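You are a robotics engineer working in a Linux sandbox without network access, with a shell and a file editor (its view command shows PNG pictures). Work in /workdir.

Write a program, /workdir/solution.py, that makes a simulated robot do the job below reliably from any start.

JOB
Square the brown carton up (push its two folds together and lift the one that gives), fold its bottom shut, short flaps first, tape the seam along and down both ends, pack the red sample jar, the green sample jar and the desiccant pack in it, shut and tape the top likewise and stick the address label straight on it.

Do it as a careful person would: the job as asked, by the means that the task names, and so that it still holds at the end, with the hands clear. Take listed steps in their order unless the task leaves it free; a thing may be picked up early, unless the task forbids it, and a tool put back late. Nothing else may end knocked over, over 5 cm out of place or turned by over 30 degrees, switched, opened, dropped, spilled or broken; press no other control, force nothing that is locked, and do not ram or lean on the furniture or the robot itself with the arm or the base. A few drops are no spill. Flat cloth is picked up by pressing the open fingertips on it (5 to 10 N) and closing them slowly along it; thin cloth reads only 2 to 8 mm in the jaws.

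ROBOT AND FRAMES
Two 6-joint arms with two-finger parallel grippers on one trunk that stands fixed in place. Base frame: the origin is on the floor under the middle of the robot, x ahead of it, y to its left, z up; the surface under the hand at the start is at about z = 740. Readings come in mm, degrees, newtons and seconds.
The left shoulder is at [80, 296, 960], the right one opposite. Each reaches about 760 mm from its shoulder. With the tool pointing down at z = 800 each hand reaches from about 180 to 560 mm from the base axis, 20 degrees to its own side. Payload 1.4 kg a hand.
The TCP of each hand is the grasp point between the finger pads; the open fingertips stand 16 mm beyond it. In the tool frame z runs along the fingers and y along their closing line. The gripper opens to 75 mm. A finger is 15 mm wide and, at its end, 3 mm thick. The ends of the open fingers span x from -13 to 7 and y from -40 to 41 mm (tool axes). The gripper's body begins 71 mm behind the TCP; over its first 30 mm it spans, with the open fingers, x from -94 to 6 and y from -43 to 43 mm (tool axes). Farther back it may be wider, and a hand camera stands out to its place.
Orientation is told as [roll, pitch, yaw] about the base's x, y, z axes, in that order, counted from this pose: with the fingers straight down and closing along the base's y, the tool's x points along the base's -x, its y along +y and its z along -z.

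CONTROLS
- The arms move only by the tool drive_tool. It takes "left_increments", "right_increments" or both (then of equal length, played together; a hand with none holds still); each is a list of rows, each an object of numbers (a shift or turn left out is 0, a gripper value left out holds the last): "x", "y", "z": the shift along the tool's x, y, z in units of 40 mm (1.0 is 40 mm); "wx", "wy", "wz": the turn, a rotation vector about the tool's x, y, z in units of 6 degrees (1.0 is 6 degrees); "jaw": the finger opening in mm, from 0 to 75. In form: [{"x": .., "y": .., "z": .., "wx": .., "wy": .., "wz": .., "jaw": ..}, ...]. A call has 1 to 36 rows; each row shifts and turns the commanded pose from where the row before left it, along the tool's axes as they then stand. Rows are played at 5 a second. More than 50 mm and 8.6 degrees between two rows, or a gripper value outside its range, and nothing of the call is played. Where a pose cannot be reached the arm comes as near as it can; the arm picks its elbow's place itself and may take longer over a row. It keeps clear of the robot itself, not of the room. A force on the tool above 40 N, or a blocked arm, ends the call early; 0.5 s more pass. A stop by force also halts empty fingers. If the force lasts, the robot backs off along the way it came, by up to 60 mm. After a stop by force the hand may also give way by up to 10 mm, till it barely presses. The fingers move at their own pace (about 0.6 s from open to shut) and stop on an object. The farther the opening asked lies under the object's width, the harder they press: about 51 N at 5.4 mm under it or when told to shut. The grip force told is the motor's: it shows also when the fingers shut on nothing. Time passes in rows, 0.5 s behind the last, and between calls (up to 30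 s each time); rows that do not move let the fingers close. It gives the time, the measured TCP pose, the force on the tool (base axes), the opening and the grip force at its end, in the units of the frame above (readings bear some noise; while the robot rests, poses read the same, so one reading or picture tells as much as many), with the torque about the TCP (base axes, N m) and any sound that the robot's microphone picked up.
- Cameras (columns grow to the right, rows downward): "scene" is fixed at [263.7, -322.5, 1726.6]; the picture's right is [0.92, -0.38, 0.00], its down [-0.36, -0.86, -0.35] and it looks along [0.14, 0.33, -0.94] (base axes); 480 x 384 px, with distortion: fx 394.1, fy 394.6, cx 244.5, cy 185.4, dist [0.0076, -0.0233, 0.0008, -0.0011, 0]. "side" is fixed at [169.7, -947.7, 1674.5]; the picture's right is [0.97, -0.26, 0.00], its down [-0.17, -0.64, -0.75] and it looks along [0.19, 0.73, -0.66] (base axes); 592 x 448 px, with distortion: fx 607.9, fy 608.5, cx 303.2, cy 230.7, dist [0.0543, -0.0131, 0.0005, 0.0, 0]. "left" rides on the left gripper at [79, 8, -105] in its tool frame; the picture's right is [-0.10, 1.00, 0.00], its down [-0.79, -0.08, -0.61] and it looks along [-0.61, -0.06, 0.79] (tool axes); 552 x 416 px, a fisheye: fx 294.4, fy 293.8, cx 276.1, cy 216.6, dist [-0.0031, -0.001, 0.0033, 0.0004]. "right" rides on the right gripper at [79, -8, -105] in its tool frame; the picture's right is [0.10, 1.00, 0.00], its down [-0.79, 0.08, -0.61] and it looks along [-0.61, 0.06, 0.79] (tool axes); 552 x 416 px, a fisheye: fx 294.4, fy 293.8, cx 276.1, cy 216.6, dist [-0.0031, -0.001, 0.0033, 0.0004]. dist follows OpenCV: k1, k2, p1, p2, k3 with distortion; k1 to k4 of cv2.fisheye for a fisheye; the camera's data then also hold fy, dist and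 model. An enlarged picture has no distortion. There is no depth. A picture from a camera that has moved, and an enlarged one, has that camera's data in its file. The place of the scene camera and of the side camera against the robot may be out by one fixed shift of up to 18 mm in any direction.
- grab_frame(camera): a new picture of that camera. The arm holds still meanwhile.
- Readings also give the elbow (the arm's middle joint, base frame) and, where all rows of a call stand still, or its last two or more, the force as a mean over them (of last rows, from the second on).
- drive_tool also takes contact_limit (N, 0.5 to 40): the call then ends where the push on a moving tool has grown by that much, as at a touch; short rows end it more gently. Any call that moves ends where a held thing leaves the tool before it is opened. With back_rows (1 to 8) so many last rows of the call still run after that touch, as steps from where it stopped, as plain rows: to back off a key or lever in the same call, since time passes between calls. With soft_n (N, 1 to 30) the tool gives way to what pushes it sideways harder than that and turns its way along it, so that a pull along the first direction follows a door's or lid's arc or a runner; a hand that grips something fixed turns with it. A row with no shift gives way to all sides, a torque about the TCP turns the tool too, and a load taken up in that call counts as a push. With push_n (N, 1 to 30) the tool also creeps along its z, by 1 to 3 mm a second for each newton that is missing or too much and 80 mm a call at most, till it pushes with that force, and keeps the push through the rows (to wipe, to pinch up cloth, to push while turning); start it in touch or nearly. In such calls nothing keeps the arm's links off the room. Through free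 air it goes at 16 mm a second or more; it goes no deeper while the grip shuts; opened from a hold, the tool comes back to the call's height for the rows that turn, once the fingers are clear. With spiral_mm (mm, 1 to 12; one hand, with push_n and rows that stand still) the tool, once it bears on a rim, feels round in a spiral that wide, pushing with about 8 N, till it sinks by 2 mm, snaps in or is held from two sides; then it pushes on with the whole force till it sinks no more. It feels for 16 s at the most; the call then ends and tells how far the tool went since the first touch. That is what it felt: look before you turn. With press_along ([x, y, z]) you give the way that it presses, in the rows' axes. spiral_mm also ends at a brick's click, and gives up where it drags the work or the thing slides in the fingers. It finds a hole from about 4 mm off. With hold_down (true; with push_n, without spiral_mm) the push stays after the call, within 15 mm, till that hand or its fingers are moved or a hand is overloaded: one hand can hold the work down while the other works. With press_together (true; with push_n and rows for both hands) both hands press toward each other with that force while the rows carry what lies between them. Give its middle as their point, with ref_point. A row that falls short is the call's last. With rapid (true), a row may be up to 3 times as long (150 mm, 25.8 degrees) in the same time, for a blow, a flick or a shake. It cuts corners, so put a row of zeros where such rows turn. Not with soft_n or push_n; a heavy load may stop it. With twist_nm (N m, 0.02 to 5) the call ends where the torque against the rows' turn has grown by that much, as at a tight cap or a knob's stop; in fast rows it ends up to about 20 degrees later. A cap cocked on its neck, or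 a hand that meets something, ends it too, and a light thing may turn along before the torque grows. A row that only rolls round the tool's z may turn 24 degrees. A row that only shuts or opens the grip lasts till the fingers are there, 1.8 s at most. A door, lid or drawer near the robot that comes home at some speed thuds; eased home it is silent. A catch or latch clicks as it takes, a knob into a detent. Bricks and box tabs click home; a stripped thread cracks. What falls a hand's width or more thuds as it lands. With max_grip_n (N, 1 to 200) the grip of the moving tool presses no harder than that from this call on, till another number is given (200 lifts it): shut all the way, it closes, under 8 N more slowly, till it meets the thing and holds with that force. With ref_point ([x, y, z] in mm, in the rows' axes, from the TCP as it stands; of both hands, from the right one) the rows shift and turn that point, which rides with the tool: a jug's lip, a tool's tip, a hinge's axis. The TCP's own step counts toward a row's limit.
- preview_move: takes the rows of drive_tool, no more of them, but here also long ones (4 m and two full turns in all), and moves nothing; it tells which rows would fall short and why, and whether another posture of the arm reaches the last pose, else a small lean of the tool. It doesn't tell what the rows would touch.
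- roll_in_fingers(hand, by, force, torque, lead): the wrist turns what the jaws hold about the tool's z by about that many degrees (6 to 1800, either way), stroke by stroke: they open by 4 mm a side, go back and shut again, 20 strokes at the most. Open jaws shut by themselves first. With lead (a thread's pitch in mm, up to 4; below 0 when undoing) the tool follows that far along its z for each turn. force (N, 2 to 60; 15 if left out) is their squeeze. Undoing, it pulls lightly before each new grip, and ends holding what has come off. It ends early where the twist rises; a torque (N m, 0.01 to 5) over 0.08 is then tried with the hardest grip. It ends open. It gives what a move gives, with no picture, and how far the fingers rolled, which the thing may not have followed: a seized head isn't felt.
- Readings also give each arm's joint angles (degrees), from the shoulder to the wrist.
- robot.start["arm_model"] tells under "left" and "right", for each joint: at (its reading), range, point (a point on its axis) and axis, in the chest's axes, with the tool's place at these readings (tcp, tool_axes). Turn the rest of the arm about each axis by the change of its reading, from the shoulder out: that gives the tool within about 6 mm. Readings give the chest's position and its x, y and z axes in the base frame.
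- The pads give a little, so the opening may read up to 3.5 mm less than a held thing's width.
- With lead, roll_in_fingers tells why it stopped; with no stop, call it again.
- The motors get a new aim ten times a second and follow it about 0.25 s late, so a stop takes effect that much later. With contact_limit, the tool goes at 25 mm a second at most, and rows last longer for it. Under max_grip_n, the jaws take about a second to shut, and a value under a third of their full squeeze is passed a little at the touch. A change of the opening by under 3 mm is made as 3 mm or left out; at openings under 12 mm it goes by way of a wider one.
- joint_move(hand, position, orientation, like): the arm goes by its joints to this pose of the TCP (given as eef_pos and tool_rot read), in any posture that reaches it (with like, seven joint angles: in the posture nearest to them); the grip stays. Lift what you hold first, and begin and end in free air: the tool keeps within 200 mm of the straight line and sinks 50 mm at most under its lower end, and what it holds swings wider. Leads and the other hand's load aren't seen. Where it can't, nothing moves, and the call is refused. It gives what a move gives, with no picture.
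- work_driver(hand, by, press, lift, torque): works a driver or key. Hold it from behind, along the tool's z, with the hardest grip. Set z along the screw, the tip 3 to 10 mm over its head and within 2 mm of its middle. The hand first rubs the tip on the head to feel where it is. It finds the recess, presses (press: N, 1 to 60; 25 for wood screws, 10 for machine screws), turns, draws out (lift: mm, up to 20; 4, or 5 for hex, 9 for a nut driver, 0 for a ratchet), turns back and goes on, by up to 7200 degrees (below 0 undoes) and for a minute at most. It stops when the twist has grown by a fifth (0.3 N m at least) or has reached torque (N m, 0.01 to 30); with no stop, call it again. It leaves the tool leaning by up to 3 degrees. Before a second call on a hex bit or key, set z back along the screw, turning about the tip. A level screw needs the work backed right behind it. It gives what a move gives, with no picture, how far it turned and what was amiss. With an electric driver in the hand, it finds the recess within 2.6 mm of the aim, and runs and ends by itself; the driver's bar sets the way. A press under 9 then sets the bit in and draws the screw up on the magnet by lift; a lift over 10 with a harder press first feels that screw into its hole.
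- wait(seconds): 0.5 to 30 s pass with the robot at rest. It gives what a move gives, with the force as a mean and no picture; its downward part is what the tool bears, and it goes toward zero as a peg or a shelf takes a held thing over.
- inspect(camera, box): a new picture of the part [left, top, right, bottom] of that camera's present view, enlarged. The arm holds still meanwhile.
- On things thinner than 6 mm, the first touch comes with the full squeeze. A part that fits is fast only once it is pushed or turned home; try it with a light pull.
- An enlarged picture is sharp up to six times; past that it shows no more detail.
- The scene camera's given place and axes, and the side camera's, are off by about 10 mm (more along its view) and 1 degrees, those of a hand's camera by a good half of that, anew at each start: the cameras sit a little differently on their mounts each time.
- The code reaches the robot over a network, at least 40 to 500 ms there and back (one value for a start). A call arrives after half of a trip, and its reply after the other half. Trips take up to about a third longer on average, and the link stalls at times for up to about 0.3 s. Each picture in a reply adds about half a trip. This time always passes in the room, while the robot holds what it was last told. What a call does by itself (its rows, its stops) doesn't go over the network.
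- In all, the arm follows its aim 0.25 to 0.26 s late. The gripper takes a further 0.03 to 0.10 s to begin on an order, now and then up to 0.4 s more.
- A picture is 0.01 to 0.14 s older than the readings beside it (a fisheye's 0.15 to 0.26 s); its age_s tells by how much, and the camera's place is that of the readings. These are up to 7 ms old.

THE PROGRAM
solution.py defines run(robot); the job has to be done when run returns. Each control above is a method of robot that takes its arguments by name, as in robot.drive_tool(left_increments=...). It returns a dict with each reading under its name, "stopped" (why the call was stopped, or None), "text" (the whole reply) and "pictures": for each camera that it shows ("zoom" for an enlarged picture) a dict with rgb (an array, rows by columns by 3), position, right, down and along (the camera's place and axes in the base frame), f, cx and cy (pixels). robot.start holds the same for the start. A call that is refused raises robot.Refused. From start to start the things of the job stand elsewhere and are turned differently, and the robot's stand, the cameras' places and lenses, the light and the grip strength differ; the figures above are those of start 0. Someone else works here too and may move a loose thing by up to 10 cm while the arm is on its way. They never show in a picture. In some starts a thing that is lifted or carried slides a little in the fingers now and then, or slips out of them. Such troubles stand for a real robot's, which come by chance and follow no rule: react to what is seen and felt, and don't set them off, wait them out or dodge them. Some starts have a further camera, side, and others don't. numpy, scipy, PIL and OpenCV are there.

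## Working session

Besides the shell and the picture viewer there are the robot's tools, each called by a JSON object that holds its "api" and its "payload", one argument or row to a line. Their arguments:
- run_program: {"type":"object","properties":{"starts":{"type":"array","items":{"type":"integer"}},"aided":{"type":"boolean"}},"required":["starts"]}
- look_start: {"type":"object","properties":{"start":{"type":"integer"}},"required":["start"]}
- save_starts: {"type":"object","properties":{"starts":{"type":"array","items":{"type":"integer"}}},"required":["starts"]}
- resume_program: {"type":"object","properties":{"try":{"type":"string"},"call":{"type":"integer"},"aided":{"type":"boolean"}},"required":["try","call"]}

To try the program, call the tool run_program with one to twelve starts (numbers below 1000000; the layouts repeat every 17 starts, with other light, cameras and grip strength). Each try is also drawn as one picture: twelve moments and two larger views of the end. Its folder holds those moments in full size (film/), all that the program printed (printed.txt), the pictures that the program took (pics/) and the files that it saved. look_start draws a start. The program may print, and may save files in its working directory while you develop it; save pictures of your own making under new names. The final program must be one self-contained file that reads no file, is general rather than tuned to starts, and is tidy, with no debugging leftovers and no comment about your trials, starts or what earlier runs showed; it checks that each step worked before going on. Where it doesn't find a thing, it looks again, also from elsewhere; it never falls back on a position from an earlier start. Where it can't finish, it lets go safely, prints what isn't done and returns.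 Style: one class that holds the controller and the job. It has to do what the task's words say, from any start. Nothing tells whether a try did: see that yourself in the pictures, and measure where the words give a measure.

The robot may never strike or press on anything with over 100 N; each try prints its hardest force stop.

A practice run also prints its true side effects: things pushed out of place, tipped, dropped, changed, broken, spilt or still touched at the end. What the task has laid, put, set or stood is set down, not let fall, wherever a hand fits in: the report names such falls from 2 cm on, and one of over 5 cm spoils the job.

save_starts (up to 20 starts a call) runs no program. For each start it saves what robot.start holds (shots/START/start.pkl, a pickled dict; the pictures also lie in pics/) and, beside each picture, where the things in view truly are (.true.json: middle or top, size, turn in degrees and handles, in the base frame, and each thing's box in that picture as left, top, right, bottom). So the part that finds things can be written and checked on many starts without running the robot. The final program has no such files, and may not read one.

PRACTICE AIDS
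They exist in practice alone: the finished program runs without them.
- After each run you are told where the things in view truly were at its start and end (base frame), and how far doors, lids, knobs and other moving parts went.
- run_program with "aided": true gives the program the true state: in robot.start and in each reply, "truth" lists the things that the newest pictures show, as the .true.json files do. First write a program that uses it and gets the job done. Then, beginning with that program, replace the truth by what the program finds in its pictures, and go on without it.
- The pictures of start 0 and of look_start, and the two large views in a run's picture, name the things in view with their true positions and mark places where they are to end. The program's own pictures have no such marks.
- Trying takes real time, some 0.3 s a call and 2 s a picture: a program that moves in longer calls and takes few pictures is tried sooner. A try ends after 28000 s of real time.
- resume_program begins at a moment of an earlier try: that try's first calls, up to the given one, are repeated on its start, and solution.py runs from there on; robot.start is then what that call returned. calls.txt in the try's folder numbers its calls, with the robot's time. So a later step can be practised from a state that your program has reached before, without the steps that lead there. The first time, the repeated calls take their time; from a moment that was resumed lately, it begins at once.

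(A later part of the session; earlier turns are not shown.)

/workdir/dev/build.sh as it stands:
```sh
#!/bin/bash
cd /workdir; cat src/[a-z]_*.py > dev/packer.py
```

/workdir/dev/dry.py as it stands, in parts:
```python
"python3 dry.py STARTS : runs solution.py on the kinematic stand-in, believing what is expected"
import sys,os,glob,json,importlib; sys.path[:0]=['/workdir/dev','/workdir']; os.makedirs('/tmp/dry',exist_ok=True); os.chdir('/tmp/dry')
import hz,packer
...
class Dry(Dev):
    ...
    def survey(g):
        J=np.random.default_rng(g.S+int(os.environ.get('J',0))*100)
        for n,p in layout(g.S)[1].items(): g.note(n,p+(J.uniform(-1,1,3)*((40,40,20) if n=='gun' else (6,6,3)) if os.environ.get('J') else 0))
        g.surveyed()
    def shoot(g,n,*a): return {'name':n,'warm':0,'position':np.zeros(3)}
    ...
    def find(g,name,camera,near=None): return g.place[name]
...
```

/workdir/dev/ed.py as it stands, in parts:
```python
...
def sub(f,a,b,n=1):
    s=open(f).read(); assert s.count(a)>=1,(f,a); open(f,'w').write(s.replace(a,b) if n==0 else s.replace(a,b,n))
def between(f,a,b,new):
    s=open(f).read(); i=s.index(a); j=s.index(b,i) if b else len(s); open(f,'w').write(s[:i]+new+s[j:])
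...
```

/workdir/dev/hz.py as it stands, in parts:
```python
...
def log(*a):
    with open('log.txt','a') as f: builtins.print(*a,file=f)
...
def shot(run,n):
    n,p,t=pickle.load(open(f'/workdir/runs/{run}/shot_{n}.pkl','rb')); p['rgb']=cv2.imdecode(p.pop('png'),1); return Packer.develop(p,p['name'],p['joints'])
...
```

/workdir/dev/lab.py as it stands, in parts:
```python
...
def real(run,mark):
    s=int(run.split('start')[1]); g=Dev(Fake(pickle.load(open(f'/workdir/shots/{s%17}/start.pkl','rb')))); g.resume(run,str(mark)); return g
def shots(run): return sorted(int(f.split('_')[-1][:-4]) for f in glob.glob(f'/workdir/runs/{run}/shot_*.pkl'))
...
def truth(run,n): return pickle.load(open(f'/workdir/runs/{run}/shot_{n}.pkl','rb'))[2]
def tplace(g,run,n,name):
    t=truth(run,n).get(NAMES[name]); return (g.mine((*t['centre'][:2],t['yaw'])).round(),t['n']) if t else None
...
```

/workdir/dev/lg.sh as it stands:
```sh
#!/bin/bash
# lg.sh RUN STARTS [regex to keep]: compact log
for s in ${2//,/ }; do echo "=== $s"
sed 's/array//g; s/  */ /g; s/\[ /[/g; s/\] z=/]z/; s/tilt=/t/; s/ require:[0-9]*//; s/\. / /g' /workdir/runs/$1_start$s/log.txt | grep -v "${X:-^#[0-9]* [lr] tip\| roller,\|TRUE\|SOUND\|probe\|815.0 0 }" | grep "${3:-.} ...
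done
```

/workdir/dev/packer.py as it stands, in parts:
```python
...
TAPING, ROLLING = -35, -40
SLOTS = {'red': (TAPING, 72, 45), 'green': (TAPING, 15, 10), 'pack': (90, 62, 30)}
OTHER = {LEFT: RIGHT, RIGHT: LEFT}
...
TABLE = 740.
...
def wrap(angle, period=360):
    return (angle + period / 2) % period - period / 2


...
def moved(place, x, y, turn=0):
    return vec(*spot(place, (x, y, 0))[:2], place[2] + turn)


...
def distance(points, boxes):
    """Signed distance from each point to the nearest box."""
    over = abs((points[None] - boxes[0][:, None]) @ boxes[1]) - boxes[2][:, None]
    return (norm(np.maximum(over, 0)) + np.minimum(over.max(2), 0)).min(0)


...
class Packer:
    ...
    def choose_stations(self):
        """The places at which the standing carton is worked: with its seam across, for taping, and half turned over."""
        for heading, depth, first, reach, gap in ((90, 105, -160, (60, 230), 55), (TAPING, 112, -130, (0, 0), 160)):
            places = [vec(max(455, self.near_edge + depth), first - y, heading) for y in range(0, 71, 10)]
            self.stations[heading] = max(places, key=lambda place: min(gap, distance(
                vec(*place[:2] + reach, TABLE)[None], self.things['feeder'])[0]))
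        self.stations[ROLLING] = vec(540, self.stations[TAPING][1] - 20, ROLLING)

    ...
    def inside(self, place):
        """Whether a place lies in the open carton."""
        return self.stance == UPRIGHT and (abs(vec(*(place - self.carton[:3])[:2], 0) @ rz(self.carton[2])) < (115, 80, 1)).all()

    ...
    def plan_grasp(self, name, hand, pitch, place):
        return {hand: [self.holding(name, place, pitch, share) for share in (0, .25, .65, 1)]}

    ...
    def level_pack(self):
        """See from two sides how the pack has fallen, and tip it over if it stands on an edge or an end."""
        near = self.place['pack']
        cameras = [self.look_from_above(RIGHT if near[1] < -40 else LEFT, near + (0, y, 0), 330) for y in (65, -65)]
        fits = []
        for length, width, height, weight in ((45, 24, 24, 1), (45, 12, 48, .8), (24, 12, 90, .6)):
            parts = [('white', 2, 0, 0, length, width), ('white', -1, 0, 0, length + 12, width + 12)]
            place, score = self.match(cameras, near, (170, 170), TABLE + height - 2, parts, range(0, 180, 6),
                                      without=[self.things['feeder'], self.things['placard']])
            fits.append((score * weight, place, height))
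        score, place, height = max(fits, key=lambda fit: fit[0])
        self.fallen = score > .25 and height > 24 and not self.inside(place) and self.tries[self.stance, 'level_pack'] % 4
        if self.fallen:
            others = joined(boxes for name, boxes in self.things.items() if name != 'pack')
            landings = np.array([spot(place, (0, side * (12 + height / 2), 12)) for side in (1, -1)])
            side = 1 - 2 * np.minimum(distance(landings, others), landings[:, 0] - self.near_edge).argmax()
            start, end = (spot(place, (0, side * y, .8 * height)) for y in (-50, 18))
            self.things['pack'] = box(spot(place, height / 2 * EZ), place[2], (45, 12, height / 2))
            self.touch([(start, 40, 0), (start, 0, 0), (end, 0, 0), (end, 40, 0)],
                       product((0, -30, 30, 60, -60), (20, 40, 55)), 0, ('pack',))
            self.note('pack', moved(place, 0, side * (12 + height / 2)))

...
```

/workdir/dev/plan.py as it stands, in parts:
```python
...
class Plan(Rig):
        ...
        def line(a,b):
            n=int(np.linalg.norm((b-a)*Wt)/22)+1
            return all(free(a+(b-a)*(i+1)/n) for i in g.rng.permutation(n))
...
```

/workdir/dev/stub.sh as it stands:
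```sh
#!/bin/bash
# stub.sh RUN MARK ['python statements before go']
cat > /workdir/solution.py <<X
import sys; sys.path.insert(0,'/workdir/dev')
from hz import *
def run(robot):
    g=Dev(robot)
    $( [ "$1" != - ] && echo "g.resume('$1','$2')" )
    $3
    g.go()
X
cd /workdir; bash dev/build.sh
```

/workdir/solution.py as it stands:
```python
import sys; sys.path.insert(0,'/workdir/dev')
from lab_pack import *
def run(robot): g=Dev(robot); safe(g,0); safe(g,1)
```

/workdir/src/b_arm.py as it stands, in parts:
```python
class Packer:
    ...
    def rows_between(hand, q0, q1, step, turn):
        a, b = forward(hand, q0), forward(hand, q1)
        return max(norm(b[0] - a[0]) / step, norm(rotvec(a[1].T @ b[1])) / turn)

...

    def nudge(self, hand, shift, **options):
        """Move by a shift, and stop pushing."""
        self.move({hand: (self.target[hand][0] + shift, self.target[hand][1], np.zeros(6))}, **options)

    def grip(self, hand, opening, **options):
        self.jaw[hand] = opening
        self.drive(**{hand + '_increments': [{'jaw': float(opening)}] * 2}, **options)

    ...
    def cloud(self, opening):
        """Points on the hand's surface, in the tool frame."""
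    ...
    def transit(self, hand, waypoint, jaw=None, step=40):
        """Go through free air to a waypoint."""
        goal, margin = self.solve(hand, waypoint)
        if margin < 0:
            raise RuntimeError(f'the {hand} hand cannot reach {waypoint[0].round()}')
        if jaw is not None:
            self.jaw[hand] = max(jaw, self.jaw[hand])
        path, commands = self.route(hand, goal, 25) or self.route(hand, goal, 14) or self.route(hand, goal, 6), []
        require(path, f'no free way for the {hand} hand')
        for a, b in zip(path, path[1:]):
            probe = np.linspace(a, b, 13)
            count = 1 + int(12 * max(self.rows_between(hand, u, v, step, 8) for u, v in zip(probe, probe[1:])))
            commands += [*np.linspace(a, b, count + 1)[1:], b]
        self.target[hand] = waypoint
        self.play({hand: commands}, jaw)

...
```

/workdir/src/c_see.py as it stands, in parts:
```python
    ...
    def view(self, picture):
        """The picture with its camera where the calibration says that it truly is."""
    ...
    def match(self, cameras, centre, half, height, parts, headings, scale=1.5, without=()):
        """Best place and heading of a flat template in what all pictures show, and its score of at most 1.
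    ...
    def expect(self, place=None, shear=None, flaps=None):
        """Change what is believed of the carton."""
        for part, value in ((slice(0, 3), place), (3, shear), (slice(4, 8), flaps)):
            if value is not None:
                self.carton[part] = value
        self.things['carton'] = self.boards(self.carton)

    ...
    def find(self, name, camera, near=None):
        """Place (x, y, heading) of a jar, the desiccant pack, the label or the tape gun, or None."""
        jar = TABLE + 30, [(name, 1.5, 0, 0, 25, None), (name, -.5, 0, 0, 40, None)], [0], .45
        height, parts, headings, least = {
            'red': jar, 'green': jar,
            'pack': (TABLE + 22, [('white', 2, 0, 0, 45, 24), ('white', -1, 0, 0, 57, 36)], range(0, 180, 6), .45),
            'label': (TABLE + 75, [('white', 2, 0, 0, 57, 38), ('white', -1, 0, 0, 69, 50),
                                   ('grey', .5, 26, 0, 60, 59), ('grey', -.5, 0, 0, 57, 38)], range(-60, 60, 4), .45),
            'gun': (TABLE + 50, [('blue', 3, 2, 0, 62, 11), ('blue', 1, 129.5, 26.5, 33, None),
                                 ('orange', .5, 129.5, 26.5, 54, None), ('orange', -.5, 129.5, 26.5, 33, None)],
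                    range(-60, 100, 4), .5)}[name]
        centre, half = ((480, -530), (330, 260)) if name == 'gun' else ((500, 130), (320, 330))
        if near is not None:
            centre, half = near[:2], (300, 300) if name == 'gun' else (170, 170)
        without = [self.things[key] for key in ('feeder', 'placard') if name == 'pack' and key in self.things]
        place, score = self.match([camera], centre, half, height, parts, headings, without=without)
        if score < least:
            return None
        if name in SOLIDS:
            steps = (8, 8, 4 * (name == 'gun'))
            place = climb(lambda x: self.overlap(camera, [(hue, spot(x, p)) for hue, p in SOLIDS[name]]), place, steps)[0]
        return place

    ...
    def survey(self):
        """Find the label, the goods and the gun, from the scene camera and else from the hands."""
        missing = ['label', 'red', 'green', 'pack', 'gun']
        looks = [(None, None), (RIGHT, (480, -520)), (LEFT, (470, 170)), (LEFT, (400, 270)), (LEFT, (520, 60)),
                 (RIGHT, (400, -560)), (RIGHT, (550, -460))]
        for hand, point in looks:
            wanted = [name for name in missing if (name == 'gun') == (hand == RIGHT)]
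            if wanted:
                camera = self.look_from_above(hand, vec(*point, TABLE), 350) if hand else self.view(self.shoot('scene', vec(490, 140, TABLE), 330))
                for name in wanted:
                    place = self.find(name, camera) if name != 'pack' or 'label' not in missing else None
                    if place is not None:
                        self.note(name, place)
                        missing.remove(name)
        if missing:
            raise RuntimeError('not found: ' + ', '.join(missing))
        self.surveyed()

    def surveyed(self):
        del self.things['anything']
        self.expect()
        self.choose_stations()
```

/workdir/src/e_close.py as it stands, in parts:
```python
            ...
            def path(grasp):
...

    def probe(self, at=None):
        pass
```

```bash
cd /workdir; cp -r src dev/src_103; cat > /tmp/e1.py <<'X'
import sys,re; sys.path.insert(0,'/workdir/dev'); from ed import *
for f in (E,G):
    s=open(f).read(); s=re.sub(r'\n *self\.probe\(\)','',s); s=s.replace("\n    def probe(self, at=None):\n        pass\n",""); open(f,'w').write(s)
between(B,"    def nudge(","    def grip(","")
sub(C,"        self.surveyed()\n\n    def surveyed(self):\n","")
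sub(B,"""            probe = np.linspace(a, b, 13)
            count = 1 + int(12 * max(self.rows_between(hand, u, v, step, 8) for u, v in zip(probe, probe[1:])))""",
"""            line = np.linspace(a, b, 13)
            count = 1 + int(12 * max(self.rows_between(hand, u, v, step, 8) for u, v in zip(line, line[1:])))""")
sub(F,"(24, 12, 90, .6)","(24, 12, 90, .66)")
sub('/workdir/dev/dry.py',"g.surveyed()","del g.things['anything']; g.expect(); g.choose_stations()")
X
python3 /tmp/e1.py; cat dev/ed.py; bash dev/build.sh; grep -n "def grip" -B4 src/b_arm.py; tail -5 src/e_close.py; tail -5 src/c_see.py
cat > /tmp/p1.py <<'X'
import sys; sys.path.insert(0,"/workdir/dev"); from lab import *
ims=[]
for s in (60,63,66,67,68,69,71,72,73,65,70):
    run=f'101_start{s}'; L=[l for l in open(f'/workdir/runs/{run}/log.txt') if '-> fold_short' in l]
    n=int(L[-1].split()[0][1:]); g=real(run,n); c=g.view(hz.shot(run,n-2))
    parts=[('bare',2,0,0,45,24),('bare',-1,0,0,57,36)]
    p,sc=g.match([c],g.carton[:2],(110,110),TABLE+29,parts,range(0,180,6))
    parts=[('white',2,0,0,45,24),('white',-1,0,0,57,36)]
    p2,sc2=g.match([c],g.carton[:2],(110,110),TABLE+29,parts,range(0,180,6))
    print(s,p,round(sc,2),g.inside(p),p2,round(sc2,2),tplace(g,run,n-2,'pack'))
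    ims.append(cv2.resize(c['rgb'][...,::-1],(400,320)))
ims.append(ims[-1]*0)
cv2.imwrite('/tmp/m.png',np.vstack([np.hstack(ims[i:i+4]) for i in (0,4,8)]))
X
python3 /tmp/p1.py
```

```text
import os; os.chdir('/workdir')
def sub(f,a,b,n=1):
    s=open(f).read(); assert s.count(a)>=1,(f,a); open(f,'w').write(s.replace(a,b) if n==0 else s.replace(a,b,n))
def between(f,a,b,new):
    s=open(f).read(); i=s.index(a); j=s.index(b,i) if b else len(s); open(f,'w').write(s[:i]+new+s[j:])
A,B,C,D,E,F='src/a_head.py','src/b_arm.py','src/c_see.py','src/d_erect.py','src/e_close.py','src/f_fill.py'
G='src/g_label.py'
H='src/h_job.py'
116-    def resync_targets(self):
117-        for hand in HANDS:
118-            self.target[hand] = (*self.pose(hand, self.command[hand]), np.zeros(6))
119-
120:    def grip(self, hand, opening, **options):
        self.expect(moved(goal - posture[0] * vec(.8, 1, 0), shift, 0), 90, [90 * (stance == ON_END)] * 4)
        for angles in ((0, 10, 20), (30, 40, 50), (60, 70, 80, 90)):
            self.move(both(*(at(angle, 16, weight=.9) for angle in angles)), step=10, turn=4)
            require(max(map(self.miss, HANDS)) < 25, 'the carton has slipped')
        self.move(both(at(90, -3), at(90, -1, 0), at(90, 0, 0, 10), at(90, 15, 0, 30)), step=8)
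        if missing:
            raise RuntimeError('not found: ' + ', '.join(missing))
        del self.things['anything']
        self.expect()
        self.choose_stations()
60 [ 465.9 -165.3   90. ] 0.91 True [ 464.4 -177.3   90. ] 0.12 (array([ 465., -165.,   89.]), 387)
63 [ 456.  -165.4   90. ] 0.92 True [ 456.  -168.4   90. ] 0.5 (array([ 457., -166.,   91.]), 448)
66 [470.3 -97.2  90. ] 0.91 True [470.3 -98.7  90. ] 0.42 (array([470., -98., -91.]), 384)
67 [ 466.5 -114.8   90. ] 0.6 True [ 370.5 -237.8   90. ] 0.06 (array([466., -97., -90.]), 376)
68 [ 460.4 -104.8   90. ] 0.9 True [ 446.9 -112.3    0. ] 0.03 (array([ 460., -106.,   89.]), 379)
69 [ 366.8 -265.    90. ] 0.47 False [ 351.8 -269.5   90. ] 0.25 (array([ 463., -135.,   89.]), 387)
71 [ 368.  -291.5   90. ] 0.54 False [ 362. -296.   90.] 0.15 (array([ 461., -162.,   88.]), 414)
72 [ 445.6 -170.1    0. ] 0.5 True [ 349.6 -287.1   90. ] 0.1 (array([ 458., -146.,   90.]), 370)
73 [ 459.8 -157.4   90. ] 0.76 True [ 459.8 -158.9   90. ] 0.44 (array([ 461., -150.,   90.]), 361)
65 [463.4 -99.   90. ] 0.91 True [ 457.4 -102.    38.4] 0.0 (array([464., -99., -90.]), 370)
70 [ 492.5 -119.4   90. ] 0.57 True [ 392.  -227.4   90. ] 0.1 (array([493., -99., -89.]), 433)
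```

View /tmp/m.png

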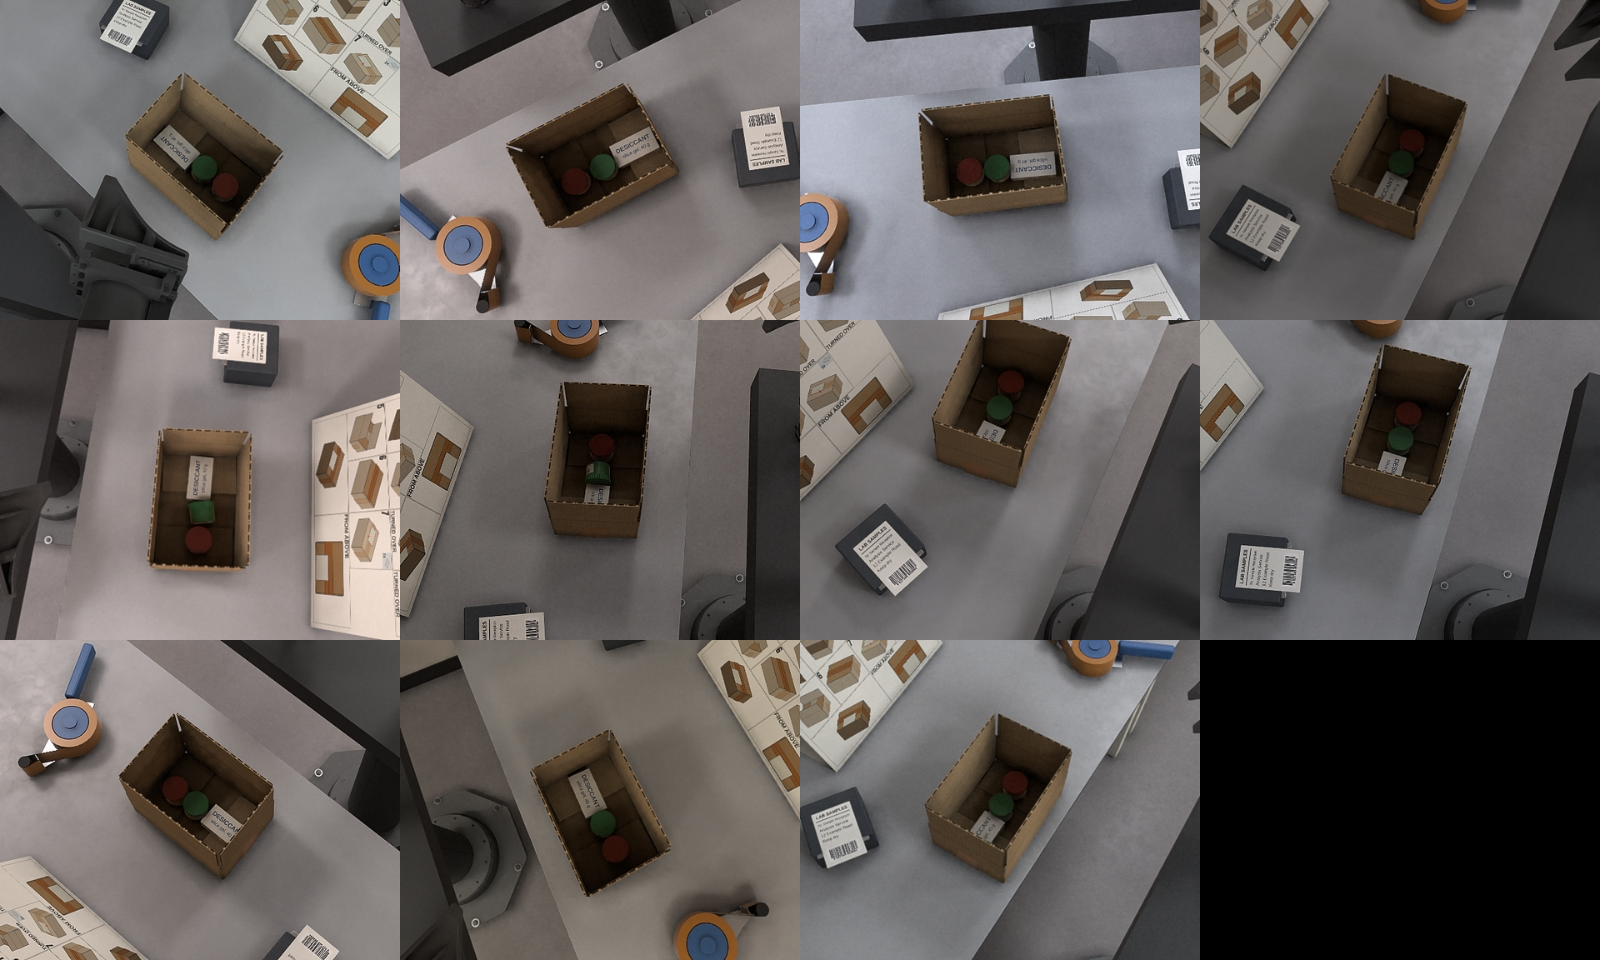

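```bash
cd /workdir; cat > /tmp/p2.py <<'X'
import sys; sys.path.insert(0,"/workdir/dev"); from lab import *
for s in (68,69,60,66,71):
    run=f'101_start{s}'; L=[int(l.split()[0][1:]) for l in open(f'/workdir/runs/{run}/log.txt') if '-> pack' in l or '-> fold_short' in l][1:]
    print(s,L); last={}
    for n in shots(run):
        if L[0]<=n<=L[-1]:
            T=truth(run,n)
            for k in('red','green'):
                t=T.get(NAMES[k]); v=(tuple(np.round(t['centre'])),t.get('tilt'))
                if last.get(k)!=v: print('  ',n,t['n'],k,*map(int,v[0]),v[1]); last[k]=v
X
python3 /tmp/p2.py; W=200 bash dev/lg.sh 101 68,69 'TROUBLE\|SOUND\|STOP'; grep SOUND runs/101_start68/log.txt runs/101_start69/log.txt
```

```text
68 [274, 290, 305, 321, 347, 365, 381]
   274 274 red 300 237 760 0
   274 274 green 424 189 760 0
   288 288 red 541 -139 767 0
   303 303 green 329 21 760 0
   319 319 green 496 -111 764 0
   330 330 red 475 -225 767 0
   330 330 green 472 -173 764 0
   379 379 green 478 -170 768 88
69 [300, 316, 331, 347, 373, 389]
   300 300 red 316 175 760 0
   300 300 green 394 214 760 0
   314 314 red 534 -155 767 0
   329 329 green 315 10 760 0
   345 345 green 490 -123 764 0
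   356 356 red 458 -272 767 0
   356 356 green 458 -217 764 0
   387 387 red 458 -271 767 0
   387 387 green 459 -212 768 88
60 [295, 311, 326, 342, 373, 389]
   295 295 red 358 174 760 0
   295 295 green 448 181 760 0
   309 309 red 505 -183 767 0
   324 324 green 315 12 760 0
   340 340 green 458 -147 764 0
   351 351 red 464 -300 767 0
   351 351 green 463 -241 764 0
   387 387 green 464 -245 764 0
66 [284, 300, 315, 331, 350, 370, 386]
   284 284 red 334 164 760 0
   284 284 green 440 202 760 0
   298 298 red 532 -154 767 0
   313 313 green 318 22 760 0
   329 329 green 487 -122 764 0
   340 340 red 467 -228 767 0
   340 340 green 465 -174 764 0
71 [327, 342, 358, 373, 389, 416]
   327 327 red 276 120 760 0
   327 327 green 371 293 760 0
   332 332 red 304 166 760 0
   340 340 red 314 182 760 0
   356 356 red 512 -180 767 0
   371 371 green 317 21 760 0
   387 387 green 465 -145 765 5
   398 398 red 464 -298 767 0
   398 398 green 462 -239 765 5
=== 68

#354 TROUBLE the pack is not in the fingers pack:1741 carry:1649
=== 69

runs/101_start68/log.txt:#197 SOUND heard: rip
runs/101_start68/log.txt:#199 SOUND heard: rip
runs/101_start68/log.txt:#201 SOUND heard: rip
runs/101_start68/log.txt:#205 SOUND heard: rip, rip
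runs/101_start68/log.txt:#207 SOUND heard: rip, rip
runs/101_start68/log.txt:#209 SOUND heard: rip
runs/101_start68/log.txt:#215 SOUND heard: rip
runs/101_start68/log.txt:#217 SOUND heard: rip
runs/101_start68/log.txt:#219 SOUND heard: snap
runs/101_start68/log.txt:#450 SOUND heard: rip
runs/101_start68/log.txt:#451 SOUND heard: rip
runs/101_start68/log.txt:#453 SOUND heard: rip
runs/101_start68/log.txt:#455 SOUND heard: rip
runs/101_start68/log.txt:#459 SOUND heard: rip, rip
runs/101_start68/log.txt:#461 SOUND heard: rip, rip
runs/101_start68/log.txt:#463 SOUND heard: rip
runs/101_start68/log.txt:#469 SOUND heard: rip
runs/101_start68/log.txt:#471 SOUND heard: rip, snap, rip
runs/101_start68/log.txt:#473 SOUND heard: snap
runs/101_start69/log.txt:#222 SOUND heard: rip
runs/101_start69/log.txt:#223 SOUND heard: rip
runs/101_start69/log.txt:#225 SOUND heard: rip
runs/101_start69/log.txt:#227 SOUND heard: rip
runs/101_start69/log.txt:#231 SOUND heard: rip, rip
runs/101_start69/log.txt:#233 SOUND heard: rip, rip
runs/101_start69/log.txt:#235 SOUND heard: rip
runs/101_start69/log.txt:#241 SOUND heard: rip
runs/101_start69/log.txt:#243 SOUND heard: rip
runs/101_start69/log.txt:#245 SOUND heard: snap
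runs/101_start69/log.txt:#459 SOUND heard: rip
runs/101_start69/log.txt:#460 SOUND heard: rip
runs/101_start69/log.txt:#462 SOUND heard: rip
runs/101_start69/log.txt:#464 SOUND heard: rip, rip
runs/101_start69/log.txt:#468 SOUND heard: rip, rip
runs/101_start69/log.txt:#470 SOUND heard: rip, rip, rip
runs/101_start69/log.txt:#472 SOUND heard: rip
runs/101_start69/log.txt:#478 SOUND heard: rip
runs/101_start69/log.txt:#480 SOUND heard: rip
runs/101_start69/log.txt:#482 SOUND heard: snap
```

```bash
cd /workdir; cat > /tmp/p3.py <<'X'
import sys; sys.path.insert(0,"/workdir/dev"); from lab import *
for s in (60,63,65,66,67,68,69,70,71,72,73):
    run=f'101_start{s}'; L=[int(l.split()[0][1:]) for l in open(f'/workdir/runs/{run}/log.txt') if '-> pack' in l or '-> fold_short' in l][1:]
    o=[]
    for n in (L[-2]+9,L[-1]-2):
        n=max(k for k in shots(run) if k<=n)
        T=truth(run,n); a,b,c=T['left wall'],T['right wall'],T['carton']; m=(vec(*a['centre'])+b['centre'])/2; Cc=rz(90+wrap(c['yaw']-90,180))
        o.append(f"#{n}/{a['n']} "+' '.join(f"{k} {((vec(*T[NAMES[k]]['centre'])-m)@Cc)[:2].round()} t{T[NAMES[k]]['tilt']}" for k in ('red','green','pack') if k!='pack' or len(o)))
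    print(s,' | '.join(o))
g=real('101_start69',389); g.carton[4:]=0; g.expect()
for name,ah,p in (('red',72,45),('red',78,45),('red',80,48),('green',15,10),('green',22,10),('green',24,15),('pack',62,30),('pack',66,30),('pack',66,35)):
    pl=moved(g.carton[:3],ah,0)
    P=g.plan_grasp(name,RIGHT,p,pl)[RIGHT]
    print(name,ah,p,[round(distance(w[0]+g.cloud(64)@w[1].T,g.things['carton']).min()) for w in P])
X
python3 /tmp/p3.py
```

```text
60 #378/349 red [-67.  -5.] t0 green [-8. -5.] t0 | #387/385 red [-67.  -5.] t0 green [-12.  -6.] t0 pack [61. -4.] t0
63 #432/430 red [-70.  -5.] t0 green [-8. -6.] t0 | #448/446 red [-70.  -5.] t0 green [-8. -6.] t0 pack [63.  2.] t0
65 #361/352 red [-67.  -3.] t0 green [-12.  -3.] t0 | #370/368 red [-67.  -3.] t0 green [-12.  -3.] t0 pack [58. -2.] t0
66 #375/338 red [-66.  -4.] t0 green [-12.  -3.] t0 | #384/382 red [-66.  -4.] t0 green [-12.  -3.] t0 pack [59. -6.] t0
67 #367/343 red [-66.  -3.] t0 green [-15.  -2.] t5 | #376/374 red [-66.  -3.] t0 green [-15.  -2.] t5 pack [57.  0.] t0
68 #370/328 red [-63.  -5.] t0 green [-11.  -4.] t0 | #379/377 red [-63.  -5.] t0 green [ -8. -10.] t88 pack [61. -2.] t0
69 #378/354 red [-66.  -4.] t0 green [-11.  -5.] t0 | #387/385 red [-65.  -4.] t0 green [-6. -6.] t88 pack [62. -6.] t0
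70 #417/415 red [-70.  -5.] t0 green [-12.  -3.] t0 | #433/431 red [-70.  -5.] t0 green [-12.  -3.] t0 pack [57. -3.] t0
71 #398/396 red [-76.  -5.] t0 green [-17.  -5.] t5 | #414/412 red [-76.  -5.] t0 green [-17.  -5.] t5 pack [62. -5.] t0
72 #354/352 red [-70.  -0.] t0 green [-15.  -1.] t5 | #370/368 red [-70.  -0.] t0 green [-15.  -1.] t5 pack [62. -3.] t0
73 #345/343 red [-68.  -4.] t0 green [-17.  -3.] t5 | #361/359 red [-68.  -4.] t0 green [-17.  -3.] t5 pack [57. -1.] t0
red 72 45 [7, 8, 22, 47]
red 78 45 [1, 4, 22, 42]
red 80 48 [4, 7, 21, 41]
green 15 10 [10, 12, 24, 51]
green 22 10 [5, 5, 24, 51]
green 24 15 [9, 9, 23, 51]
pack 62 30 [4, 9, 22, 47]
pack 66 30 [4, 5, 22, 47]
pack 66 35 [4, 9, 17, 47]
```

```bash
cd /workdir; cat > /tmp/e2.py <<'X'
import sys,re; sys.path.insert(0,'/workdir/dev'); from ed import *
sub(A,"SLOTS = {'red': (TAPING, 72, 45), 'green': (TAPING, 15, 10), 'pack': (90, 62, 30)}","SLOTS = {'red': (TAPING, 78, 45), 'green': (TAPING, 21, 10), 'pack': (90, 65, 30)}")
sub(C,"""        if score < least:
            return None
        if name in SOLIDS:""","""        if score < least and name == 'pack' and self.stance == UPRIGHT:
            shaded = [('bare', *part[1:]) for part in parts]
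            place, score = self.match([camera], self.carton, (80, 115), height, shaded, headings)
            score *= self.inside(place)
        if score < least:
            return None
        if name in SOLIDS:""")
X
python3 /tmp/e2.py; bash dev/stub.sh - - "g.most=6"; cat > /tmp/p4.py <<'X'
import sys; sys.path.insert(0,"/workdir/dev"); from lab import *
for s in (60,63,66,67,68,69,71,72,73,65,70):
    run=f'101_start{s}'; L=[int(l.split()[0][1:]) for l in open(f'/workdir/runs/{run}/log.txt') if '-> pack' in l or '-> fold_short' in l][1:]
    n=L[-1]; g=real(run,n); c=g.view(hz.shot(run,n-2)); c0=g.view(hz.shot(run,L[0]-2)); g0=real(run,L[0])
    print(s,g.find('pack',c,g.carton[:3]),tplace(g,run,n-2,'pack'),g0.find('pack',c0,g0.carton[:3]))
X
python3 /tmp/p4.py; timeout 500 python3 dev/dry.py 2,13,5 2>&1 | cut -c1-150 | tail -50
```

```text
60 [ 336.9 -373.8    0. ] (array([ 465., -165.,   89.]), 387) [ 372.  -286.7    0. ]
63 [ 310.5 -357.4   90. ] (array([ 457., -166.,   91.]), 448) None
66 [468.8 -98.7  90. ] (array([470., -98., -91.]), 384) [ 401.3 -262.     0. ]
67 [ 351.  -281.3   90. ] (array([466., -97., -90.]), 376) [ 351.1 -257.4   90. ]
68 [ 460.4 -103.3   90. ] (array([ 460., -106.,   89.]), 379) None
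69 [ 332.3 -344.5    0. ] (array([ 463., -135.,   89.]), 387) [ 339.2 -239.8   90. ]
71 [ 333.5 -371.     0. ] (array([ 461., -162.,   88.]), 414) [ 304.4 -268.1   90. ]
72 [ 339.1 -335.1   90. ] (array([ 458., -146.,   90.]), 370) [ 338.  -274.9    0. ]
73 [ 311.3 -337.4   90. ] (array([ 461., -150.,   90.]), 361) [ 590.5 -278.5    0. ]
65 [463.4 -97.5  90. ] (array([464., -99., -90.]), 370) [ 435.1 -258.2    0. ]
70 [ 401.  -284.4   90. ] (array([493., -99., -89.]), 433) [ 422.9 -261.6    0. ]
 carry red l25 [516.  80.]
 carry red r45 [ 541. -163.]
 carry green r10 [ 497. -128.]
 carry pack r30 [481. -95.]
  OFFSET fold_pair 1319 left 0 95 95
  OFFSET tape 1496 left 0 101 101
  OFFSET tape 1522 left 0 92 92
  tight take_label 1783 {'l:placard': -22}
 gun [ 486. -616.   35.] [ 508. -616.   25.]
The carton is packed, taped and labelled.
== end call 320 t=1009 cpu=21
-- start 13
 carry red r48 [485. 160.]
 drag [ 512. -300.    0.] [ 430. -290.    0.]
  OFFSET drag 1155 left 0 95 84
  OFFSET open_tube 1176 left 56 134 134
  OFFSET open_tube 1176 right 76 153 153
  OFFSET fold_pair 1319 left 0 92 92
 gun [ 447. -669.   10.] [ 455. -669.   25.]
  OFFSET tape 1496 left 0 94 94
  OFFSET tape 1522 left 0 88 88
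 carry red r45 [ 541. -163.]
 carry green r10 [ 497. -128.]
 carry pack r30 [ 470. -165.]
  OFFSET fold_pair 1319 left 0 94 94
  OFFSET tape 1496 left 0 99 99
  OFFSET tape 1522 left 0 91 91
 drag [ 477. -130.  -35.] [ 477. -230.  -35.]
 gun [ 455. -669.   25.] [ 447. -669.   10.]
The carton is packed, taped and labelled.
== end call 306 t=990 cpu=20
-- start 5
 carry green r10 [ 308. -440.]
 drag [ 462. -200.    0.] [ 445. -200.    0.]
  OFFSET open_tube 1176 left 50 115 115
  OFFSET open_tube 1176 right 68 138 138
  OFFSET fold_pair 1319 left 0 91 91
 gun [ 397. -569.   10.] [ 420. -609.   35.]
  OFFSET tape 1496 left 0 92 92
  OFFSET tape 1522 left 0 87 87
 carry red l10 [328.  20.]
 carry red r45 [ 541. -163.]
 carry green r10 [ 497. -128.]
 carry pack r30 [ 455. -135.]
  OFFSET fold_pair 1319 left 0 93 93
  OFFSET tape 1496 left 0 97 97
  OFFSET tape 1522 left 0 89 89
 gun [ 420. -609.   35.] [ 397. -569.   10.]
The carton is packed, taped and labelled.
== end call 309 t=976 cpu=22
```

```bash
cd /workdir; cat > /tmp/e2.py <<'X'
import sys,re; sys.path.insert(0,'/workdir/dev'); from ed import *
between(C,"        if score < least and name == 'pack'","        if score < least:\n            return None","""        if name == 'pack' and self.stance == UPRIGHT:
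            shaded = self.match([camera], self.carton, (80, 115), height, [('bare', *part[1:]) for part in parts], headings)
            if shaded[1] > score and self.inside(shaded[0]):
                place, score = shaded
""")
X
python3 /tmp/e2.py; bash dev/stub.sh - - "g.most=6"; python3 /tmp/p4.py
```

```text
60 [ 467.4 -163.8   90. ] (array([ 465., -165.,   89.]), 387) [ 372.  -286.7    0. ]
63 [ 454.5 -166.9   90. ] (array([ 457., -166.,   91.]), 448) None
66 [468.8 -98.7  90. ] (array([470., -98., -91.]), 384) [ 401.3 -262.     0. ]
67 [ 351.  -281.3   90. ] (array([466., -97., -90.]), 376) [ 351.1 -257.4   90. ]
68 [ 460.4 -103.3   90. ] (array([ 460., -106.,   89.]), 379) None
69 [ 332.3 -344.5    0. ] (array([ 463., -135.,   89.]), 387) [ 339.2 -239.8   90. ]
71 [ 333.5 -371.     0. ] (array([ 461., -162.,   88.]), 414) [ 304.4 -268.1   90. ]
72 [ 339.1 -335.1   90. ] (array([ 458., -146.,   90.]), 370) [ 338.  -274.9    0. ]
73 [ 458.3 -160.4   90. ] (array([ 461., -150.,   90.]), 361) [ 590.5 -278.5    0. ]
65 [463.4 -97.5  90. ] (array([464., -99., -90.]), 370) [ 435.1 -258.2    0. ]
70 [ 401.  -284.4   90. ] (array([493., -99., -89.]), 433) [ 422.9 -261.6    0. ]
```

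{"api": "run_program", "payload": {
  "starts": [53,65,70,74,75,76,78,79,80,81,83,84],
  "aided": true
}}

```text
start 53: the program ran to its end; ended at 1274 s after 529 calls; force stops 0; side effects: none; picture: runs/104_start53/film.png
truly, at the start (base frame, mm): brown carton middle [500.0, -211.0, 742.0], turned -73.0 degrees; red sample jar middle [569.0, 140.0, 760.0], turned 179.0 degrees; brown carton inside top [458.0, -224.0, 823.0], turned -73.0 degrees; green sample jar middle [451.0, 72.0, 760.0], turned 68.0 degrees; desiccant pack middle [564.0, 8.0, 752.0], turned 129.0 degrees; address label middle [703.0, 62.0, 815.0], turned -123.0 degrees; brown carton left bottom flap middle [407.0, -203.0, 748.0], turned to 0.0 degrees (shut 90.0, open 0.0); brown carton front bottom flap middle [413.0, -238.0, 742.0], turned to 0.0 degrees (shut 90.0, open 0.0); brown carton left wall middle [490.0, -178.0, 748.0], turned to 2.0 degrees (shut 90.0, open 0.0); brown carton left top flap middle [574.0, -153.0, 748.0], turned to 0.0 degrees (shut 90.0, open 0.0); brown carton back bottom flap middle [459.0, -391.0, 751.0], turned to 0.0 degrees (shut 90.0, open 0.0); brown carton front top flap middle [588.0, -185.0, 742.0], turned to 0.0 degrees (shut 90.0, open 0.0); brown carton back wall middle [547.0, -365.0, 751.0], turned to 178.0 degrees (shut 90.0, open 0.0)
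truly, at the end (base frame, mm): brown carton middle [440.0, -211.0, 792.0], turned 147.0 degrees; red sample jar middle [555.0, -182.0, 767.0], turned 119.0 degrees; brown carton inside top [485.0, -143.0, 748.0], turned 147.0 degrees; green sample jar middle [504.0, -150.0, 766.0], turned 40.0 degrees; desiccant pack middle [430.0, -107.0, 759.0], turned -36.0 degrees; address label middle [462.0, -175.0, 845.0], turned -124.0 degrees; brown carton front top flap middle [462.0, -177.0, 843.0], turned to 90.2 degrees (shut 90.0, open 0.0); brown carton right top flap middle [421.0, -101.0, 839.0], turned to 89.9 degrees (shut 90.0, open 0.0)
truly, parts that move: brown carton left bottom flap turns from 90 (shut) to 0 (open) degrees: 0 at the start, 0 to 138.7 on the way, 89.7 at the end; brown carton front bottom flap turns from 90 (shut) to 0 (open) degrees: 0 at the start, -2.6 to 90.3 on the way, 90 at the end; brown carton left wall turns from 90 (shut) to 0 (open) degrees: 2 at the start, 2 to 101.1 on the way, 89.8 at the end; brown carton left top flap turns from 90 (shut) to 0 (open) degrees: 0 at the start, 0 to 129.4 on the way, 89.9 at the end; brown carton back bottom flap turns from 90 (shut) to 0 (open) degrees: 0 at the start, -3 to 90.3 on the way, 90 at the end; brown carton front top flap turns from 90 (shut) to 0 (open) degrees: 0 at the start, -3.4 to 90.3 on the way, 90.2 at the end; brown carton back wall turns from 90 (shut) to 0 (open) degrees: 178 at the start, 78.9 to 178 on the way, 90.2 at the end; brown carton back top flap turns from 90 (shut) to 0 (open) degrees: 0 at the start, 0 to 90.3 on the way, 90 at the end

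start 65: the program ran to its end; ended at 1286 s after 508 calls; force stops 0; side effects: none; picture: runs/104_start65/film.png
truly, at the start (base frame, mm): red sample jar middle [450.0, 153.0, 760.0], turned -171.0 degrees; brown carton inside top [450.0, -33.0, 823.0], turned -93.0 degrees; green sample jar middle [495.0, 326.0, 760.0], turned -4.0 degrees; desiccant pack middle [417.0, 257.0, 752.0], turned -98.0 degrees; address label middle [673.0, 240.0, 815.0], turned -97.0 degrees; brown carton front bottom flap middle [404.0, -30.0, 742.0], turned to 0.0 degrees (shut 90.0, open 0.0); brown carton left bottom flap middle [410.0, 4.0, 748.0], turned to 0.0 degrees (shut 90.0, open 0.0); brown carton back bottom flap middle [395.0, -190.0, 751.0], turned to 0.0 degrees (shut 90.0, open 0.0); brown carton left wall middle [497.0, 0.0, 748.0], turned to 2.0 degrees (shut 90.0, open 0.0); brown carton back wall middle [487.0, -195.0, 751.0], turned to 178.0 degrees (shut 90.0, open 0.0); brown carton right wall middle [485.0, -230.0, 745.0], turned to 2.0 degrees (shut 90.0, open 0.0); brown carton left top flap middle [584.0, -5.0, 748.0], turned to 0.0 degrees (shut 90.0, open 0.0); brown carton front top flap middle [586.0, -40.0, 742.0], turned to 0.0 degrees (shut 90.0, open 0.0); brown carton back top flap middle [578.0, -200.0, 751.0], turned to 0.0 degrees (shut 90.0, open 0.0); label feeder middle [698.0, 237.0, 777.0], turned -97.0 degrees
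truly, at the end (base frame, mm): brown carton middle [401.0, -208.0, 792.0], turned 144.0 degrees; red sample jar middle [510.0, -181.0, 767.0], turned 138.0 degrees; brown carton inside top [449.0, -143.0, 748.0], turned 144.0 degrees; green sample jar middle [468.0, -148.0, 765.0], turned -38.0 degrees; desiccant pack middle [403.0, -105.0, 759.0], turned -40.0 degrees; address label middle [426.0, -176.0, 845.0], turned -127.0 degrees; brown carton front top flap middle [425.0, -176.0, 843.0], turned to 90.1 degrees (shut 90.0, open 0.0); label feeder middle [698.0, 237.0, 777.0], turned -97.0 degrees; brown carton right top flap middle [388.0, -97.0, 839.0], turned to 89.8 degrees (shut 90.0, open 0.0); brown carton right wall middle [355.0, -73.0, 792.0], turned to 89.7 degrees (shut 90.0, open 0.0); brown carton back top flap middle [473.0, -109.0, 843.0], turned to 90.0 degrees (shut 90.0, open 0.0)
truly, parts that move: brown carton front bottom flap turns from 90 (shut) to 0 (open) degrees: 0 at the start, -2.5 to 90.3 on the way, 90 at the end; brown carton left bottom flap turns from 90 (shut) to 0 (open) degrees: 0 at the start, 0 to 139 on the way, 89.7 at the end; brown carton back bottom flap turns from 90 (shut) to 0 (open) degrees: 0 at the start, -2 to 90.3 on the way, 90 at the end; brown carton left wall turns from 90 (shut) to 0 (open) degrees: 2 at the start, 2 to 99.2 on the way, 89.7 at the end; brown carton back wall turns from 90 (shut) to 0 (open) degrees: 178 at the start, 80.8 to 178 on the way, 90.3 at the end; brown carton right wall turns from 90 (shut) to 0 (open) degrees: 2 at the start, 2 to 99.2 on the way, 89.7 at the end; brown carton left top flap turns from 90 (shut) to 0 (open) degrees: 0 at the start, 0 to 128.8 on the way,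 89.8 at the end; brown carton front top flap turns from 90 (shut) to 0 (open) degrees: 0 at the start, -0.4 to 90.3 on the way, 90.1 at the end

start 70: the program ran to its end; ended at 1283 s after 570 calls; force stops 0; side effects: none; picture: runs/104_start70/film.png
truly, at the start (base frame, mm): brown carton middle [500.0, -211.0, 742.0], turned -73.0 degrees; red sample jar middle [569.0, 140.0, 760.0], turned 179.0 degrees; brown carton inside top [458.0, -224.0, 823.0], turned -73.0 degrees; green sample jar middle [451.0, 72.0, 760.0], turned 68.0 degrees; desiccant pack middle [564.0, 8.0, 752.0], turned 129.0 degrees; address label middle [703.0, 62.0, 815.0], turned -123.0 degrees; brown carton left bottom flap middle [407.0, -203.0, 748.0], turned to 0.0 degrees (shut 90.0, open 0.0); brown carton front bottom flap middle [413.0, -238.0, 742.0], turned to 0.0 degrees (shut 90.0, open 0.0); brown carton left wall middle [490.0, -178.0, 748.0], turned to 2.0 degrees (shut 90.0, open 0.0); brown carton back bottom flap middle [459.0, -391.0, 751.0], turned to 0.0 degrees (shut 90.0, open 0.0); brown carton left top flap middle [574.0, -153.0, 748.0], turned to 0.0 degrees (shut 90.0, open 0.0); brown carton back wall middle [547.0, -365.0, 751.0], turned to 178.0 degrees (shut 90.0, open 0.0); brown carton front top flap middle [588.0, -185.0, 742.0], turned to 0.0 degrees (shut 90.0, open 0.0); brown carton back top flap middle [634.0, -338.0, 751.0], turned to 0.0 degrees (shut 90.0, open 0.0); blue tape gun middle [585.0, -560.0, 769.0], turned 25.0 degrees
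truly, at the end (base frame, mm): brown carton middle [433.0, -210.0, 792.0], turned 146.0 degrees; red sample jar middle [542.0, -174.0, 772.0], turned -40.0 degrees; brown carton inside top [479.0, -142.0, 748.0], turned 146.0 degrees; green sample jar middle [497.0, -150.0, 765.0], turned 36.0 degrees; desiccant pack middle [429.0, -107.0, 759.0], turned -38.0 degrees; address label middle [463.0, -170.0, 845.0], turned -125.0 degrees; brown carton front top flap middle [456.0, -176.0, 843.0], turned to 90.1 degrees (shut 90.0, open 0.0); brown carton right top flap middle [416.0, -100.0, 839.0], turned to 89.8 degrees (shut 90.0, open 0.0)
truly, parts that move: brown carton left bottom flap turns from 90 (shut) to 0 (open) degrees: 0 at the start, 0 to 139.2 on the way, 89.7 at the end; brown carton front bottom flap turns from 90 (shut) to 0 (open) degrees: 0 at the start, -2.4 to 90.3 on the way, 90 at the end; brown carton left wall turns from 90 (shut) to 0 (open) degrees: 2 at the start, 2 to 102 on the way, 89.8 at the end; brown carton back bottom flap turns from 90 (shut) to 0 (open) degrees: 0 at the start, -2.1 to 90.3 on the way, 90 at the end; brown carton left top flap turns from 90 (shut) to 0 (open) degrees: 0 at the start, 0 to 126.8 on the way, 89.8 at the end; brown carton back wall turns from 90 (shut) to 0 (open) degrees: 178 at the start, 78 to 178 on the way, 90.2 at the end; brown carton front top flap turns from 90 (shut) to 0 (open) degrees: 0 at the start, -3.1 to 90.3 on the way, 90.1 at the end; brown carton back top flap turns from 90 (shut) to 0 (open) degrees: 0 at the start, -0.1 to 90.3 on the way, 90.1 at the end

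start 74: the program ran to its end; ended at 1600 s after 624 calls; force stops 0; side effects: none; picture: runs/104_start74/film.png
truly, at the start (base frame, mm): brown carton middle [510.0, -117.0, 742.0], turned -66.0 degrees; red sample jar middle [423.0, 61.0, 760.0], turned 62.0 degrees; brown carton inside top [469.0, -135.0, 823.0], turned -66.0 degrees; green sample jar middle [309.0, 303.0, 760.0], turned -32.0 degrees; desiccant pack middle [393.0, 156.0, 752.0], turned 158.0 degrees; address label middle [574.0, 134.0, 815.0], turned -88.0 degrees; brown carton left bottom flap middle [416.0, -121.0, 748.0], turned to 0.0 degrees (shut 90.0, open 0.0); brown carton front bottom flap middle [426.0, -154.0, 742.0], turned to 0.0 degrees (shut 90.0, open 0.0); brown carton left wall middle [495.0, -85.0, 748.0], turned to 2.0 degrees (shut 90.0, open 0.0); brown carton back bottom flap middle [491.0, -300.0, 751.0], turned to 0.0 degrees (shut 90.0, open 0.0); brown carton left top flap middle [575.0, -50.0, 748.0], turned to 0.0 degrees (shut 90.0, open 0.0); brown carton front top flap middle [593.0, -80.0, 742.0], turned to 0.0 degrees (shut 90.0, open 0.0); brown carton back wall middle [575.0, -263.0, 751.0], turned to 178.0 degrees (shut 90.0, open 0.0); label feeder middle [600.0, 135.0, 777.0], turned -88.0 degrees; brown carton back top flap middle [658.0, -226.0, 751.0], turned to 0.0 degrees (shut 90.0, open 0.0)
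truly, at the end (base frame, mm): brown carton middle [398.0, -199.0, 792.0], turned 145.0 degrees; red sample jar middle [514.0, -169.0, 767.0], turned 0.0 degrees; brown carton inside top [444.0, -132.0, 748.0], turned 145.0 degrees; green sample jar middle [463.0, -137.0, 765.0], turned -65.0 degrees; desiccant pack middle [397.0, -97.0, 759.0], turned -39.0 degrees; address label middle [424.0, -162.0, 845.0], turned -125.0 degrees; label feeder middle [600.0, 135.0, 777.0], turned -88.0 degrees; brown carton front top flap middle [421.0, -165.0, 843.0], turned to 90.1 degrees (shut 90.0, open 0.0); brown carton right top flap middle [382.0, -88.0, 839.0], turned to 89.8 degrees (shut 90.0, open 0.0); brown carton back top flap middle [467.0, -97.0, 843.0], turned to 90.1 degrees (shut 90.0, open 0.0)
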